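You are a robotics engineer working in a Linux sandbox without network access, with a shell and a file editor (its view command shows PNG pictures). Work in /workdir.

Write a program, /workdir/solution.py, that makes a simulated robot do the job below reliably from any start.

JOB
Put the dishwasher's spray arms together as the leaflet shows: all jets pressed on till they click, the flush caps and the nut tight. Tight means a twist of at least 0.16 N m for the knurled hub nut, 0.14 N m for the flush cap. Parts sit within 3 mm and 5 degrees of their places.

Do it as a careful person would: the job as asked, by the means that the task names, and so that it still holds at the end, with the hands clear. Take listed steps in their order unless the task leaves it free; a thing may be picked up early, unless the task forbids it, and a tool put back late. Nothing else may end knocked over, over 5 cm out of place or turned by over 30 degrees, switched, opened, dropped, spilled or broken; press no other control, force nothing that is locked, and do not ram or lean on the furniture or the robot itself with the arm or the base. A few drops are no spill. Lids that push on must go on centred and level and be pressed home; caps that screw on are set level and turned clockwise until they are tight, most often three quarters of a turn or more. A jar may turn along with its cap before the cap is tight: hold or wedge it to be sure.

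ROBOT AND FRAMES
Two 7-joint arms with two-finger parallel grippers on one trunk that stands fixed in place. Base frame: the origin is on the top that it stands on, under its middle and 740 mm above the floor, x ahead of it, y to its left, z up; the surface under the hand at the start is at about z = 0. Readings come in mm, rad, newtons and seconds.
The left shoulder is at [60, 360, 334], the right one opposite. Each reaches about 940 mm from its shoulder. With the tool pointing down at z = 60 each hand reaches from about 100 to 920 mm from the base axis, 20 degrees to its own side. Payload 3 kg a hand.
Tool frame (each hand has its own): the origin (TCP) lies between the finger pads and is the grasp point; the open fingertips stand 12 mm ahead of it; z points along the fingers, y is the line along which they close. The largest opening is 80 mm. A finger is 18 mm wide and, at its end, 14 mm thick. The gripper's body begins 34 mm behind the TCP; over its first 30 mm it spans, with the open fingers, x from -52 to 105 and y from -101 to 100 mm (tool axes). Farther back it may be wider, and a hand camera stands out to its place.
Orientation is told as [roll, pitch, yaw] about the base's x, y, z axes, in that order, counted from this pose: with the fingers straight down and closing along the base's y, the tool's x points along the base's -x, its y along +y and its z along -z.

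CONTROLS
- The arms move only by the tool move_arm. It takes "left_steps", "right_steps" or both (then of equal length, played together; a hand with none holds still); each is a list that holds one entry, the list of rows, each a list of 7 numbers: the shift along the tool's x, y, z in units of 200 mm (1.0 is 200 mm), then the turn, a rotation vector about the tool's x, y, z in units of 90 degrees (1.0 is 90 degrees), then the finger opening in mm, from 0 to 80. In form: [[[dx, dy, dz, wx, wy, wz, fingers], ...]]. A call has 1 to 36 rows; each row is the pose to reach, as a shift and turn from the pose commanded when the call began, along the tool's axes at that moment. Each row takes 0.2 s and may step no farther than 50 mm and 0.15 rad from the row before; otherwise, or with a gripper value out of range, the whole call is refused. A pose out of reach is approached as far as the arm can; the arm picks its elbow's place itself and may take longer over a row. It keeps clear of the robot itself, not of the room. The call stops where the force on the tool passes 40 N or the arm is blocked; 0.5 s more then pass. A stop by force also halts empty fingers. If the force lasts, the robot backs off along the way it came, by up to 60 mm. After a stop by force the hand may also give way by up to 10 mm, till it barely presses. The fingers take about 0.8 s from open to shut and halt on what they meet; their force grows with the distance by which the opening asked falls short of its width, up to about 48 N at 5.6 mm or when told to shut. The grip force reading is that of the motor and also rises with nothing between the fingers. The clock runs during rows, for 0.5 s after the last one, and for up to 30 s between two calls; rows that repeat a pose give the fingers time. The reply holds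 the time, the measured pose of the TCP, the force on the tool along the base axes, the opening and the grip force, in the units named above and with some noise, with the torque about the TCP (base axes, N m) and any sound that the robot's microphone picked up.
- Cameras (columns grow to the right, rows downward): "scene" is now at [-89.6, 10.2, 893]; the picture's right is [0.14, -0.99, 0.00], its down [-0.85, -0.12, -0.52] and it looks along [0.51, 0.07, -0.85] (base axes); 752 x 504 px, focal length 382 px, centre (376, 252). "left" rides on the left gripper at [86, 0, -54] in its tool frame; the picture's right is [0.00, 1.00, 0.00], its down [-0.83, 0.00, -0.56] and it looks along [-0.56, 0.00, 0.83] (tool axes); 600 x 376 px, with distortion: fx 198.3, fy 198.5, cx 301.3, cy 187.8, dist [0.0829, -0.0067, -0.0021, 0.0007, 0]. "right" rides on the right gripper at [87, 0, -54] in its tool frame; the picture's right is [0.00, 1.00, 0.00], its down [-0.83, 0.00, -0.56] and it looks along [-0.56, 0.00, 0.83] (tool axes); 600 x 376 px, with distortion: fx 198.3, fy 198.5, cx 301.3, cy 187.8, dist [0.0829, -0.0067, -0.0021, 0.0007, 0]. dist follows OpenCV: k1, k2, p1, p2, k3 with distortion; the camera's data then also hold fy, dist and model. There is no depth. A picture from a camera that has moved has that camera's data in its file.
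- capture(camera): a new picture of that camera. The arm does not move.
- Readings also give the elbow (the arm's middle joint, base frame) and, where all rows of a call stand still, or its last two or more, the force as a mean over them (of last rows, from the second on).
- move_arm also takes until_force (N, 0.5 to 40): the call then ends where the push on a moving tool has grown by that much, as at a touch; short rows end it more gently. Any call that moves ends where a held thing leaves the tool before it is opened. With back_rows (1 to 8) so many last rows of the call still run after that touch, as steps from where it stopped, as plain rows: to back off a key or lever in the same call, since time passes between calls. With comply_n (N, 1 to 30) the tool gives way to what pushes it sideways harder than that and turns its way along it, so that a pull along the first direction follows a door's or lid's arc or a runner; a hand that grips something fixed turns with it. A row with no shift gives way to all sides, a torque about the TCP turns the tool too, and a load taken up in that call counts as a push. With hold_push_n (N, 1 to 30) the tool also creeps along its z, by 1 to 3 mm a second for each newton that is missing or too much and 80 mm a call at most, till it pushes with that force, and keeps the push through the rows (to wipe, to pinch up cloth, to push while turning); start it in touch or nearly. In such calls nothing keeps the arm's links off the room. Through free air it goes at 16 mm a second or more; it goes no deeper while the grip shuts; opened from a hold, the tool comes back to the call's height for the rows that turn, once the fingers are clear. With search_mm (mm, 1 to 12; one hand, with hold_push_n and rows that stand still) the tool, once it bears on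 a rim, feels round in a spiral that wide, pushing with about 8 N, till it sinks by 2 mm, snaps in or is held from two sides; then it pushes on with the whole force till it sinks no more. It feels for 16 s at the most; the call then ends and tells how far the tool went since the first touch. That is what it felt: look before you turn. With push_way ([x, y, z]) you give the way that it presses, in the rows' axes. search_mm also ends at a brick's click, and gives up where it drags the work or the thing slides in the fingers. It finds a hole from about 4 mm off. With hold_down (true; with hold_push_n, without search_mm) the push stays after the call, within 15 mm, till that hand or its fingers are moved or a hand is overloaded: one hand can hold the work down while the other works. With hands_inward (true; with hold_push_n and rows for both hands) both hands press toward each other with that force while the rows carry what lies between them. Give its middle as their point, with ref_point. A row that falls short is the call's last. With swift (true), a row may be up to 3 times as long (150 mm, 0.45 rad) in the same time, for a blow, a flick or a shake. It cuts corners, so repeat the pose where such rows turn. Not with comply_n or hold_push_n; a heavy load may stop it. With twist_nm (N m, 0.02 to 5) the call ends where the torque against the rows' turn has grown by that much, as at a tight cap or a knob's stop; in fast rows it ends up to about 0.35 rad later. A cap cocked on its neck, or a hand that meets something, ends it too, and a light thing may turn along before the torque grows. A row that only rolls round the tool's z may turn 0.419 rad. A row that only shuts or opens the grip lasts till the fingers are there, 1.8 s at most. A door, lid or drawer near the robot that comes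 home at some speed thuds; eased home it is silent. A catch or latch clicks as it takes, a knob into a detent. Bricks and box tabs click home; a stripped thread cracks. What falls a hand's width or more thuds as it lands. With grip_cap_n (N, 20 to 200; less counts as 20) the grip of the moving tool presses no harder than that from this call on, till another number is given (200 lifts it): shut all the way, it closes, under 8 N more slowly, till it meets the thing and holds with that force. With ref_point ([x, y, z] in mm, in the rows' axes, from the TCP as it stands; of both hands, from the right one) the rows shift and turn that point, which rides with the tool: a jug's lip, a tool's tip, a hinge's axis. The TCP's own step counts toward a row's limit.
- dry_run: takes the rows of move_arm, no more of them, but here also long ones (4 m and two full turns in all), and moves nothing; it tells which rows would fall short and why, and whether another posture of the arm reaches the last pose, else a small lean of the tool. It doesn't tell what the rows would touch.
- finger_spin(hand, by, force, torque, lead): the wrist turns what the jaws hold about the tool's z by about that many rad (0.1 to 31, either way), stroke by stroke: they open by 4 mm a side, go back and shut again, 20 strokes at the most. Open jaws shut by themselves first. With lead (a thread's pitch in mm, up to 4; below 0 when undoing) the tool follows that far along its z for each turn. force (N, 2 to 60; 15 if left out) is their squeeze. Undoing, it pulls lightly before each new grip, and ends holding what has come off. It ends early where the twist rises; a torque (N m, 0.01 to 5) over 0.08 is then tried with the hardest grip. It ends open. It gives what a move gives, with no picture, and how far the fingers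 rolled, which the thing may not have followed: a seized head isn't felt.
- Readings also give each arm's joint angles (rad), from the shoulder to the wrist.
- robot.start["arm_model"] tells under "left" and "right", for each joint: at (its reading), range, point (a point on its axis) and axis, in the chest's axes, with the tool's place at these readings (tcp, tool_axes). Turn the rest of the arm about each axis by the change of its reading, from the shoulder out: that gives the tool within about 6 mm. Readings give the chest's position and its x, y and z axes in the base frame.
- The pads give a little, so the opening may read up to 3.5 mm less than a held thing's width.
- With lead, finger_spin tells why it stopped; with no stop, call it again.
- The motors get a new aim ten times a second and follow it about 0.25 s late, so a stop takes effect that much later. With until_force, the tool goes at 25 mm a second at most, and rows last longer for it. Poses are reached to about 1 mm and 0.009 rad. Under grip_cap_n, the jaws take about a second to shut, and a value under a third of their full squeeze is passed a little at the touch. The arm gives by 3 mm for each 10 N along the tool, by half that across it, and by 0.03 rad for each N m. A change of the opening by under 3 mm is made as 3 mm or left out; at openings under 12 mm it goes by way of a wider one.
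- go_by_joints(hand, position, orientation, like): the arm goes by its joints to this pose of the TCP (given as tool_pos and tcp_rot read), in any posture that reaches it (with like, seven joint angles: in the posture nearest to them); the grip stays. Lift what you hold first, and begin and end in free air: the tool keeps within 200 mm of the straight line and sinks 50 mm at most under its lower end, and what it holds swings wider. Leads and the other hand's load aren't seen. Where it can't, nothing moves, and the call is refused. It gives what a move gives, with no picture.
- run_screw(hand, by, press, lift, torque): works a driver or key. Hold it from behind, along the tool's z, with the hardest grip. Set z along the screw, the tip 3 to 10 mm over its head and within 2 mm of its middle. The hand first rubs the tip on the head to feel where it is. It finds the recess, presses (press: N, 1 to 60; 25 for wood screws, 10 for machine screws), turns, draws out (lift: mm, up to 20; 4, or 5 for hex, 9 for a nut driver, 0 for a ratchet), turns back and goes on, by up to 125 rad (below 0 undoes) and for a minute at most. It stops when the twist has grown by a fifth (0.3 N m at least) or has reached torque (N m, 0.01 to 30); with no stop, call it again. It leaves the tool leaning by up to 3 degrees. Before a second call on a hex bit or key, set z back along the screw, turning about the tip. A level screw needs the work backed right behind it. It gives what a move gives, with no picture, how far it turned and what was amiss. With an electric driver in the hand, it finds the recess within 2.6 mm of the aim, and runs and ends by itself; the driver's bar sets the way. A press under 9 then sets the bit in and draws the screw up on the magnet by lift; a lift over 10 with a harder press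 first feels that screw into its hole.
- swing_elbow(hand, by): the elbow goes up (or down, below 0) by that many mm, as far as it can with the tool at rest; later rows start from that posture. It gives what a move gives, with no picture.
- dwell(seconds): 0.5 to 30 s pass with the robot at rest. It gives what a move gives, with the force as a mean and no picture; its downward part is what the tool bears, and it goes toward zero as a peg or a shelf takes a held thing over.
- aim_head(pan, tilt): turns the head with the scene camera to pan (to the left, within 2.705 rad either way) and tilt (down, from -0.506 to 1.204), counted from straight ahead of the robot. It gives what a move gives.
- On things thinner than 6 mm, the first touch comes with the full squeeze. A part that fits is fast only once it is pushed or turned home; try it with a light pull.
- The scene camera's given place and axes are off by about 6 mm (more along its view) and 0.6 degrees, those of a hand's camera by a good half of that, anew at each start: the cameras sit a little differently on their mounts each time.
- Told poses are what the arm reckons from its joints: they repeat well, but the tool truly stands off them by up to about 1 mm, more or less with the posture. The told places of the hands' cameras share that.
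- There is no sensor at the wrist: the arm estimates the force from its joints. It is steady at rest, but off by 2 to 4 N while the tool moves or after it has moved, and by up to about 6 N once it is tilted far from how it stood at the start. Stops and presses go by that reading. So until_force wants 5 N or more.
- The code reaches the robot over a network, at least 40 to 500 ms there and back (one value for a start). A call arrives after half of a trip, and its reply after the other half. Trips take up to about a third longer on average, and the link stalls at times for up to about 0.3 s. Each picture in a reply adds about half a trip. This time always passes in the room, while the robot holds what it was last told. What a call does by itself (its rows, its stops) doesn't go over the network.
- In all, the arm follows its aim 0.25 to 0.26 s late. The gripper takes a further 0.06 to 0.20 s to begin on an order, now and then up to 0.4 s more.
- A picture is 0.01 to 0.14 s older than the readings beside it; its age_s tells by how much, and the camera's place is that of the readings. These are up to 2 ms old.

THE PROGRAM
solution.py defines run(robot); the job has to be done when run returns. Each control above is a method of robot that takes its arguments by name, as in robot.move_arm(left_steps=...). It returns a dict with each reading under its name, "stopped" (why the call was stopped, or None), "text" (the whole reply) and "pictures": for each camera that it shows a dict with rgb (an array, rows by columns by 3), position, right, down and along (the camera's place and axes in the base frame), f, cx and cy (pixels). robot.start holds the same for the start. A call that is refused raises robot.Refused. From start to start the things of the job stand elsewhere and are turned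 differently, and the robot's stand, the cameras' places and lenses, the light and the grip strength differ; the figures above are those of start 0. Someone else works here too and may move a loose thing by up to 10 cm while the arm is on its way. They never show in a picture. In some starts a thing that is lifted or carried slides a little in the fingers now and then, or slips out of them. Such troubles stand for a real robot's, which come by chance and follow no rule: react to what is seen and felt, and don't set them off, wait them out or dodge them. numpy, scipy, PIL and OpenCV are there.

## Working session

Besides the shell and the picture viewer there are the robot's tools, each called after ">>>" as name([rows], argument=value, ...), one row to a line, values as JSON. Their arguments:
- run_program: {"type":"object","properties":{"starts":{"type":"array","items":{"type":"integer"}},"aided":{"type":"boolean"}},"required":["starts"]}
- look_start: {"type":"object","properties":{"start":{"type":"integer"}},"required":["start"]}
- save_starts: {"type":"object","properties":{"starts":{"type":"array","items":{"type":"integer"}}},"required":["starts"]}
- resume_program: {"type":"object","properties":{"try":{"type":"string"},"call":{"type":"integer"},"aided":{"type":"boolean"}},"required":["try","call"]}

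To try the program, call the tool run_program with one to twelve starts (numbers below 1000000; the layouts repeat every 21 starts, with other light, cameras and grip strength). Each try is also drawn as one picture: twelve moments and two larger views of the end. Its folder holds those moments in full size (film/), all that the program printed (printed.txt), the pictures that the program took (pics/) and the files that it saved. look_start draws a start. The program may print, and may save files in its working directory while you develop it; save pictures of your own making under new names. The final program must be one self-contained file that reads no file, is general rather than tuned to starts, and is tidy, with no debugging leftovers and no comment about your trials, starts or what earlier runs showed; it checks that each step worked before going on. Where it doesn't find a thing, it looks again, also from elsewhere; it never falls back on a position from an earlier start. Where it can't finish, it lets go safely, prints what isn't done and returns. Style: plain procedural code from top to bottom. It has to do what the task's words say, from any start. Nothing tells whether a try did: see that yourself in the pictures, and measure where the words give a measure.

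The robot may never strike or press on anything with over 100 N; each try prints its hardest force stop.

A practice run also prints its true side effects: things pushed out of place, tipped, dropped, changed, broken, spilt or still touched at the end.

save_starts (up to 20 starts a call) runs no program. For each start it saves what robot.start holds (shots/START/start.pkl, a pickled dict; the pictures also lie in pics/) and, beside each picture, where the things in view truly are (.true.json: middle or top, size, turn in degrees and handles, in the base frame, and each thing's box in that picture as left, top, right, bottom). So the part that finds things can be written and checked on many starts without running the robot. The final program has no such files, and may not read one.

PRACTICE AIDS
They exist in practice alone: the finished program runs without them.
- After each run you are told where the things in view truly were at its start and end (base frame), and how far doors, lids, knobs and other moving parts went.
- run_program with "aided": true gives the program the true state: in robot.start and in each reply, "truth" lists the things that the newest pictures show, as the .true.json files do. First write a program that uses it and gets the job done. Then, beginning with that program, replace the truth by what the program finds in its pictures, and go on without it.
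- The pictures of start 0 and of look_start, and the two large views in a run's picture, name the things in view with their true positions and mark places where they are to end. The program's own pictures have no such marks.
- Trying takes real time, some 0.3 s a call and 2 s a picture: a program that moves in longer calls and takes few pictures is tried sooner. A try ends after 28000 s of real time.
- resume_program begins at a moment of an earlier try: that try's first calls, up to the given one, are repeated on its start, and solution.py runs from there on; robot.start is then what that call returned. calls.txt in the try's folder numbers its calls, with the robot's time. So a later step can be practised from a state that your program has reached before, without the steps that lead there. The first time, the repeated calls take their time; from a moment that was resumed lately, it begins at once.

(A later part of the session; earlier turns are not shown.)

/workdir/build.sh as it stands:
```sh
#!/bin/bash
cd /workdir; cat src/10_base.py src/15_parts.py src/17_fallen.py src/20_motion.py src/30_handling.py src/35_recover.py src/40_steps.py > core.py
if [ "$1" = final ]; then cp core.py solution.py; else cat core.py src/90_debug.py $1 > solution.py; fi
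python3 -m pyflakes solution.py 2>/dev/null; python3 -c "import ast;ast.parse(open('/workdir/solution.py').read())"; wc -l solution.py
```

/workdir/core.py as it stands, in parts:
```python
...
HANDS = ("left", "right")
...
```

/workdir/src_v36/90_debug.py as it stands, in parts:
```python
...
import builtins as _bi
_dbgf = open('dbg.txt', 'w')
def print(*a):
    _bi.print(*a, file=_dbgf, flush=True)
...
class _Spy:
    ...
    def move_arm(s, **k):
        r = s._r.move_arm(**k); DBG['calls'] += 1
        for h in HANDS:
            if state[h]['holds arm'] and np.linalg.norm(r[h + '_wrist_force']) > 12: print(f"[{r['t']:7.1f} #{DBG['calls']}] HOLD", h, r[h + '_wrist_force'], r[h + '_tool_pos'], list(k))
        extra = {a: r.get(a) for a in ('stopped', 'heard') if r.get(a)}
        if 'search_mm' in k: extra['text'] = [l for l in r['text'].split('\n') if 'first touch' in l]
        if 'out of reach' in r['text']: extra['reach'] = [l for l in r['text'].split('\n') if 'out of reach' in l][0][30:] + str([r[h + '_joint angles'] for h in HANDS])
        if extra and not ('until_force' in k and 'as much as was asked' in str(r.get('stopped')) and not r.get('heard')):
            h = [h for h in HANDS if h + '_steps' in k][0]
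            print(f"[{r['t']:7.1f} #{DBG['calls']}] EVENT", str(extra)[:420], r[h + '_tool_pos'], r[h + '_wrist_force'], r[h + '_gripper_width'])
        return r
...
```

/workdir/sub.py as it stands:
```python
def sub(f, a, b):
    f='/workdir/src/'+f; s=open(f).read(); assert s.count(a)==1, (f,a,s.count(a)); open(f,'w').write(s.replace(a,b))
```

>>> resume_program(try="037_start115", call=943)

```text
start 115: the program ran to its end; ended at 1374 s after 1 calls; force stops 0; side effects: none; picture: runs/038_start115/film.png
truly, at the start (base frame, mm): wash arm middle [452.0, 120.0, 34.0], turned -85.0 degrees; hub seal middle [363.0, -264.0, 14.0], turned -92.0 degrees; rinse arm middle [477.0, -190.0, 15.0], turned -92.0 degrees; bearing washer middle [416.0, -265.0, 14.0], turned -92.0 degrees; knurled hub nut middle [474.0, -267.0, 11.0], turned -92.0 degrees; blue wash jet middle [325.0, 510.0, 13.0], turned -90.0 degrees; blue wash jet middle [324.0, 367.0, 9.0], turned 30.0 degrees; blue wash jet middle [383.0, 510.0, 13.0], turned -90.0 degrees; blue wash jet middle [369.0, 452.0, 13.0], turned 142.0 degrees; blue wash jet middle [440.0, 510.0, 13.0], turned -90.0 degrees; blue wash jet middle [517.0, 408.0, 13.0], turned 179.0 degrees; flush cap middle [534.0, -269.0, 11.0], turned -92.0 degrees; flush cap middle [592.0, -271.0, 11.0], turned -92.0 degrees; red rinse jet middle [498.0, 510.0, 13.0], turned -90.0 degrees; white rinse jet middle [555.0, 510.0, 13.0], turned -90.0 degrees; red rinse jet middle [586.0, 420.0, 13.0], turned -125.0 degrees
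truly, at the end (base frame, mm): wash arm middle [452.0, 120.0, 34.0], turned -85.0 degrees; hub seal middle [452.0, 120.0, 30.0], turned -91.0 degrees; rinse arm middle [452.0, 120.0, 43.0], turned 94.0 degrees; bearing washer middle [452.0, 120.0, 50.0], turned -97.0 degrees; knurled hub nut middle [452.0, 120.0, 59.0], turned -90.0 degrees; blue wash jet middle [443.0, 232.0, 29.0], turned -90.0 degrees; blue wash jet middle [439.0, 274.0, 29.0], turned 118.0 degrees; blue wash jet middle [460.0, 8.0, 29.0], turned -110.0 degrees; blue wash jet middle [464.0, -34.0, 29.0], turned 141.0 degrees; blue wash jet middle [457.0, 50.0, 29.0], turned -90.0 degrees; blue wash jet middle [446.0, 190.0, 29.0], turned 179.0 degrees; flush cap middle [468.0, -87.0, 27.0], turned -94.0 degrees; flush cap middle [435.0, 327.0, 27.0], turned -93.0 degrees; red rinse jet middle [576.0, 128.0, 56.0], turned -90.0 degrees; white rinse jet middle [524.0, 125.0, 56.0], turned -90.0 degrees; red rinse jet middle [587.0, 420.0, 13.0], turned -125.0 degrees
start [339.8, -204.1, 149.7] [0.005, -0.017, -0.002] [-0.206, 0.19, 0.798, 2.435, 2.878, -0.571, -2.335] [186.2, -325.9, 632.9] None
t: 1369.8
left_tool_pos: [384.1, 588.7, 221.7]
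left_tcp_rot: [0.002, -0.002, 0.004]
left_wrist_force: [0.8, -0.4, -1.2]
left_torque: [0.28, 0.15, 0.24]
left_gripper_width: 25.3
left_gripper_force: 0.1
left_joint angles: [-0.08, -0.328, -0.559, 2.69, -0.257, 0.745, -0.421]
left_elbow: [21.1, 401.0, 656.0]
right_tool_pos: [339.8, -204.1, 149.7]
right_tcp_rot: [0.005, -0.017, -0.002]
right_wrist_force: [-0.6, 0.3, -1.7]
right_torque: [0.07, -0.07, 0.04]
right_gripper_width: 0.0
right_gripper_force: 29.0
right_joint angles: [-0.206, 0.19, 0.798, 2.435, 2.878, -0.571, -2.335]
right_elbow: [186.2, -325.9, 632.9]
right hand out of reach, approached as far as the arm can: row 1 (row 1: joint 5, 6 at its end (1 is at the shoulder); short by 20.0 mm and 0.017 rad)
right joints allow a turn about the tool's z of: [4.363, -1.396]
chest position: [-0.1, 0.1, 334.0]
chest axes: [[1.0, 0.0, 0.0], [0.0,
{'at': [0.49428, -0.02775, 0.08273, 2.07781, 0.00244, 1.09135, 0.57578], 'range': [[-2.86234, 2.86234], [-1.72788, 1.72788], [-2.86234, 2.86234], [0.10472, 3.03687], [-2.86234, 2.86234], [-0.57596, 3.12414], [-3.64774, 2.07694]], 'point': [[60.0, -360.0, 0.0], [60.0, -360.0, 0.0], [52.3, -364.2, 315.9], [121.4, -319.2, 318.2], [439.0, -112.7, 214.3], [439.0, -112.7, 214.3], [512.8, -64.8, 107.3]], 'axis': [[0.0, 0.0, 1.0], [-0.4744, 0.8803, 0.0], [-0.0244, -0.0132, 0.9996], [-0.5455, 0.8381, -0.0023], [0.7442, 0.4832, -0.4612], [-0.5446, 0.8387, -0.0002], [0.0001, -0.0001, -1.0]], 'slides': [False, False, False, False, False, False, False], 'tcp': [512.8, -64.8, 7.3], 'tool_axes': [[-1.0, -0.0001, -0.0001], [-0.0001, 1.0, -0.0001], [0.0001, -0.0001, -1.0]]}
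gbj [339.5, -204.1, 150.2] [0.002, -0.003, 0.006] [-0.225, -0.435, 0.904, 2.941, 0.654, 0.578, 0.058] [-10.0, -277.2, 642.0] None
t: 1373.8
left_tool_pos: [384.0, 588.7, 221.8]
left_tcp_rot: [0.004, -0.002, 0.004]
left_wrist_force: [0.5, -0.3, -1.2]
left_torque: [0.27, 0.12, 0.25]
left_gripper_width: 25.3
left_gripper_force: 0.1
left_joint angles: [-0.08, -0.328, -0.559, 2.691, -0.257, 0.745, -0.421]
left_elbow: [21.1, 401.0, 656.0]
right_tool_pos: [339.5, -204.1, 150.2]
right_tcp_rot: [0.002, -0.003, 0.006]
right_wrist_force: [1.7, 0.5, 0.2]
right_torque: [0.07, 0.29, 0.07]
right_gripper_width: 0.0
right_gripper_force: 28
```

```bash
cd /workdir && python3 - <<'E'
from sub import sub
sub('90_debug.py', '''        r = s._r.move_arm(**k); DBG['calls'] += 1
''', '''        r = s._r.move_arm(**k); DBG['calls'] += 1
        for h in HANDS:
            if h + '_steps' in k: _jf.write(f"{DBG['calls']}|{DBG.get('step')}|{h}|{r[h + '_tool_pos']}|{r[h + '_tcp_rot']}|{r[h + '_joint angles']}\\n"); _jf.flush()
''')
sub('90_debug.py', '''_dbgf = open('dbg.txt', 'w')
''', '''_dbgf = open('dbg.txt', 'w'); _jf = open('joints.txt', 'w')
''')
E
./build.sh
```

```text
1467 solution.py
```

>>> run_program(starts=[115,109,113,108], aided=true)

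```text
start 115: the program ran to its end; ended at 1150 s after 863 calls; force stops 0; side effects: none; picture: runs/039_start115/film.png
truly, at the start (base frame, mm): wash arm middle [452.0, 120.0, 34.0], turned -85.0 degrees; hub seal middle [363.0, -264.0, 14.0], turned -92.0 degrees; rinse arm middle [477.0, -190.0, 15.0], turned -92.0 degrees; bearing washer middle [416.0, -265.0, 14.0], turned -92.0 degrees; knurled hub nut middle [474.0, -267.0, 11.0], turned -92.0 degrees; blue wash jet middle [325.0, 510.0, 13.0], turned -90.0 degrees; blue wash jet middle [324.0, 367.0, 9.0], turned 30.0 degrees; blue wash jet middle [383.0, 510.0, 13.0], turned -90.0 degrees; blue wash jet middle [369.0, 452.0, 13.0], turned 142.0 degrees; blue wash jet middle [440.0, 510.0, 13.0], turned -90.0 degrees; blue wash jet middle [517.0, 408.0, 13.0], turned 179.0 degrees; flush cap middle [534.0, -269.0, 11.0], turned -92.0 degrees; flush cap middle [592.0, -271.0, 11.0], turned -92.0 degrees; red rinse jet middle [498.0, 510.0, 13.0], turned -90.0 degrees; white rinse jet middle [555.0, 510.0, 13.0], turned -90.0 degrees; red rinse jet middle [586.0, 420.0, 13.0], turned -125.0 degrees
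truly, at the end (base frame, mm): wash arm middle [449.0, 120.0, 34.0], turned -85.0 degrees; rinse arm middle [448.0, 120.0, 43.0], turned -84.0 degrees; bearing washer middle [449.0, 120.0, 50.0], turned -91.0 degrees; knurled hub nut middle [449.0, 120.0, 59.0], turned -91.0 degrees; blue wash jet middle [456.0, 51.0, 29.0], turned -109.0 degrees; blue wash jet middle [434.0, 274.0, 29.0], turned 117.0 degrees; blue wash jet middle [460.0, 9.0, 29.0], turned -91.0 degrees; blue wash jet middle [464.0, -33.0, 29.0], turned 142.0 degrees; blue wash jet middle [442.0, 190.0, 29.0], turned -90.0 degrees; blue wash jet middle [438.0, 232.0, 29.0], turned 179.0 degrees; flush cap middle [469.0, -87.0, 27.0], turned -92.0 degrees; flush cap middle [429.0, 328.0, 27.0], turned -103.0 degrees; red rinse jet middle [572.0, 134.0, 56.0], turned -90.0 degrees; white rinse jet middle [377.0, 113.0, 56.0], turned -152.0 degrees; white rinse jet middle [520.0, 128.0, 56.0], turned -91.0 degrees; red rinse jet middle [325.0, 107.0, 56.0], turned -125.0 degrees
truly, parts that move: salad spinner lid turns from 0 (shut) to 105 (open) degrees: -0 at the start, -0 to -0 on the way, -0 at the end; salad spinner basket turns from 0 (shut) to 360 (open) degrees: -0 at the start, -0 to -0 on the way, -0 at the end
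press on the blue jet at -112 mm: the blue jet is no longer where it was seen
press on the blue jet at 154 mm: the grip missed the blue jet
The spray arms are assembled.

start 109: the program ran to its end; ended at 1138 s after 877 calls; force stops 3, the hardest at 40 N; side effects: none; picture: runs/039_start109/film.png
truly, at the start (base frame, mm): wash arm middle [420.0, 18.0, 34.0], turned -95.0 degrees; hub seal middle [328.0, -360.0, 14.0], turned -90.0 degrees; rinse arm middle [440.0, -283.0, 15.0], turned -90.0 degrees; bearing washer middle [382.0, -360.0, 14.0], turned -90.0 degrees; knurled hub nut middle [440.0, -360.0, 11.0], turned -90.0 degrees; blue wash jet middle [325.0, 410.0, 13.0], turned -90.0 degrees; blue wash jet middle [565.0, 217.0, 9.0], turned 13.0 degrees; blue wash jet middle [383.0, 410.0, 13.0], turned -90.0 degrees; blue wash jet middle [440.0, 317.0, 13.0], turned -81.0 degrees; blue wash jet middle [440.0, 410.0, 13.0], turned -90.0 degrees; blue wash jet middle [516.0, 241.0, 9.0], turned -167.0 degrees; flush cap middle [500.0, -360.0, 11.0], turned -90.0 degrees; flush cap middle [558.0, -360.0, 11.0], turned -90.0 degrees; red rinse jet middle [498.0, 410.0, 13.0], turned -90.0 degrees; white rinse jet middle [490.0, 313.0, 13.0], turned 22.0 degrees; white rinse jet middle [555.0, 410.0, 13.0], turned -90.0 degrees
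truly, at the end (base frame, mm): wash arm middle [416.0, 18.0, 34.0], turned -97.0 degrees; rinse arm middle [415.0, 18.0, 43.0], turned -97.0 degrees; bearing washer middle [415.0, 18.0, 50.0], turned -90.0 degrees; knurled hub nut middle [416.0, 18.0, 59.0], turned -90.0 degrees; blue wash jet middle [424.0, 87.0, 29.0], turned -91.0 degrees; blue wash jet middle [435.0, 170.0, 29.0], turned 12.0 degrees; blue wash jet middle [407.0, -52.0, 29.0], turned -91.0 degrees; blue wash jet middle [397.0, -135.0, 29.0], turned -82.0 degrees; blue wash jet middle [402.0, -94.0, 29.0], turned -92.0 degrees; blue wash jet middle [430.0, 129.0, 29.0], turned -167.0 degrees; flush cap middle [390.0, -189.0, 27.0], turned -91.0 degrees; flush cap middle [441.0, 224.0, 27.0], turned -90.0 degrees; red rinse jet middle [539.0, 3.0, 56.0], turned -90.0 degrees; white rinse jet middle [344.0, 26.0, 56.0], turned 23.0 degrees; white rinse jet middle [487.0, 9.0, 56.0], turned -90.0 degrees; red rinse jet middle [292.0, 33.0, 56.0], turned -49.0 degrees
calibrate the right camera: the views of the wash arm do not agree
put on the hub seal: the right hand did not get to [415.  20. 110.]: stopped in row 2 (right hand): the force 
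The spray arms are assembled.

start 113: the program ran to its end; ended at 1221 s after 840 calls; force stops 0; side effects: none; picture: runs/039_start113/film.png
truly, at the start (base frame, mm): wash arm middle [441.0, -38.0, 34.0], turned -93.0 degrees; hub seal middle [338.0, -418.0, 14.0], turned -88.0 degrees; rinse arm middle [447.0, -337.0, 15.0], turned -88.0 degrees; bearing washer middle [392.0, -416.0, 14.0], turned -88.0 degrees; knurled hub nut middle [450.0, -414.0, 11.0], turned -88.0 degrees; blue wash jet middle [316.0, 380.0, 13.0], turned -85.0 degrees; blue wash jet middle [525.0, 183.0, 9.0], turned 20.0 degrees; blue wash jet middle [373.0, 385.0, 13.0], turned -85.0 degrees; blue wash jet middle [380.0, 292.0, 13.0], turned 132.0 degrees; blue wash jet middle [430.0, 390.0, 13.0], turned -85.0 degrees; blue wash jet middle [540.0, 226.0, 9.0], turned 9.0 degrees; flush cap middle [510.0, -412.0, 11.0], turned -88.0 degrees; flush cap middle [568.0, -410.0, 11.0], turned -88.0 degrees; red rinse jet middle [488.0, 395.0, 13.0], turned -85.0 degrees; white rinse jet middle [531.0, 303.0, 13.0], turned 160.0 degrees; white rinse jet middle [545.0, 399.0, 13.0], turned -85.0 degrees
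truly, at the end (base frame, mm): wash arm middle [435.0, -41.0, 34.0], turned -93.0 degrees; rinse arm middle [434.0, -41.0, 43.0], turned -93.0 degrees; bearing washer middle [434.0, -41.0, 50.0], turned -88.0 degrees; knurled hub nut middle [435.0, -41.0, 59.0], turned -87.0 degrees; blue wash jet middle [438.0, 29.0, 29.0], turned -85.0 degrees; blue wash jet middle [443.0, 113.0, 29.0], turned 20.0 degrees; blue wash jet middle [429.0, -153.0, 29.0], turned -85.0 degrees; blue wash jet middle [427.0, -195.0, 29.0], turned 132.0 degrees; blue wash jet middle [431.0, -111.0, 29.0], turned -84.0 degrees; blue wash jet middle [440.0, 71.0, 29.0], turned 10.0 degrees; flush cap middle [424.0, -249.0, 27.0], turned -88.0 degrees; flush cap middle [445.0, 167.0, 27.0], turned -88.0 degrees; red rinse jet middle [558.0, -48.0, 56.0], turned -85.0 degrees; white rinse jet middle [506.0, -45.0, 56.0], turned 158.0 degrees; white rinse jet middle [362.0, -37.0, 56.0], turned -86.0 degrees; red rinse jet middle [310.0, -35.0, 56.0], turned -16.0 degrees
The spray arms are assembled.

start 108: the program ran to its end; ended at 1425 s after 898 calls; force stops 0; side effects: none; picture: runs/039_start108/film.png
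truly, at the start (base frame, mm): wash arm middle [485.0, 133.0, 34.0], turned -92.0 degrees; hub seal middle [352.0, -257.0, 14.0], turned -93.0 degrees; rinse arm middle [468.0, -187.0, 15.0], turned -93.0 degrees; bearing washer middle [406.0, -260.0, 14.0], turned -93.0 degrees; knurled hub nut middle [464.0, -263.0, 11.0], turned -93.0 degrees; blue wash jet middle [333.0, 501.0, 13.0], turned -86.0 degrees; blue wash jet middle [562.0, 286.0, 9.0], turned -88.0 degrees; blue wash jet middle [391.0, 504.0, 13.0], turned -86.0 degrees; blue wash jet middle [539.0, 407.0, 13.0], turned -59.0 degrees; blue wash jet middle [448.0, 508.0, 13.0], turned -86.0 degrees; blue wash jet middle [343.0, 434.0, 13.0], turned -108.0 degrees; flush cap middle [524.0, -267.0, 11.0], turned -93.0 degrees; flush cap middle [582.0, -270.0, 11.0], turned -93.0 degrees; red rinse jet middle [505.0, 511.0, 13.0], turned -86.0 degrees; white rinse jet middle [581.0, 338.0, 9.0], turned -94.0 degrees; white rinse jet middle [563.0, 515.0, 13.0], turned -86.0 degrees
truly, at the end (base frame, mm): wash arm middle [488.0, 133.0, 34.0], turned -92.0 degrees; rinse arm middle [488.0, 133.0, 43.0], turned -92.0 degrees; bearing washer middle [488.0, 133.0, 50.0], turned -92.0 degrees; knurled hub nut middle [488.0, 133.0, 59.0], turned -94.0 degrees; blue wash jet middle [485.0, 21.0, 29.0], turned -85.0 degrees; blue wash jet middle [493.0, 287.0, 29.0], turned -88.0 degrees; blue wash jet middle [484.0, -21.0, 29.0], turned -85.0 degrees; blue wash jet middle [491.0, 245.0, 29.0], turned -66.0 degrees; blue wash jet middle [490.0, 203.0, 29.0], turned -85.0 degrees; blue wash jet middle [486.0, 63.0, 29.0], turned -109.0 degrees; flush cap middle [482.0, -75.0, 27.0], turned -94.0 degrees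; flush cap middle [494.0, 341.0, 27.0], turned -101.0 degrees; red rinse jet middle [612.0, 129.0, 56.0], turned -89.0 degrees; white rinse jet middle [560.0, 131.0, 56.0], turned -97.0 degrees; white rinse jet middle [416.0, 135.0, 56.0], turned -89.0 degrees; red rinse jet middle [364.0, 137.0, 56.0], turned -171.0 degrees
put on the rinse arm: the rinse arm slipped out of the fingers
The spray arms are assembled.
```

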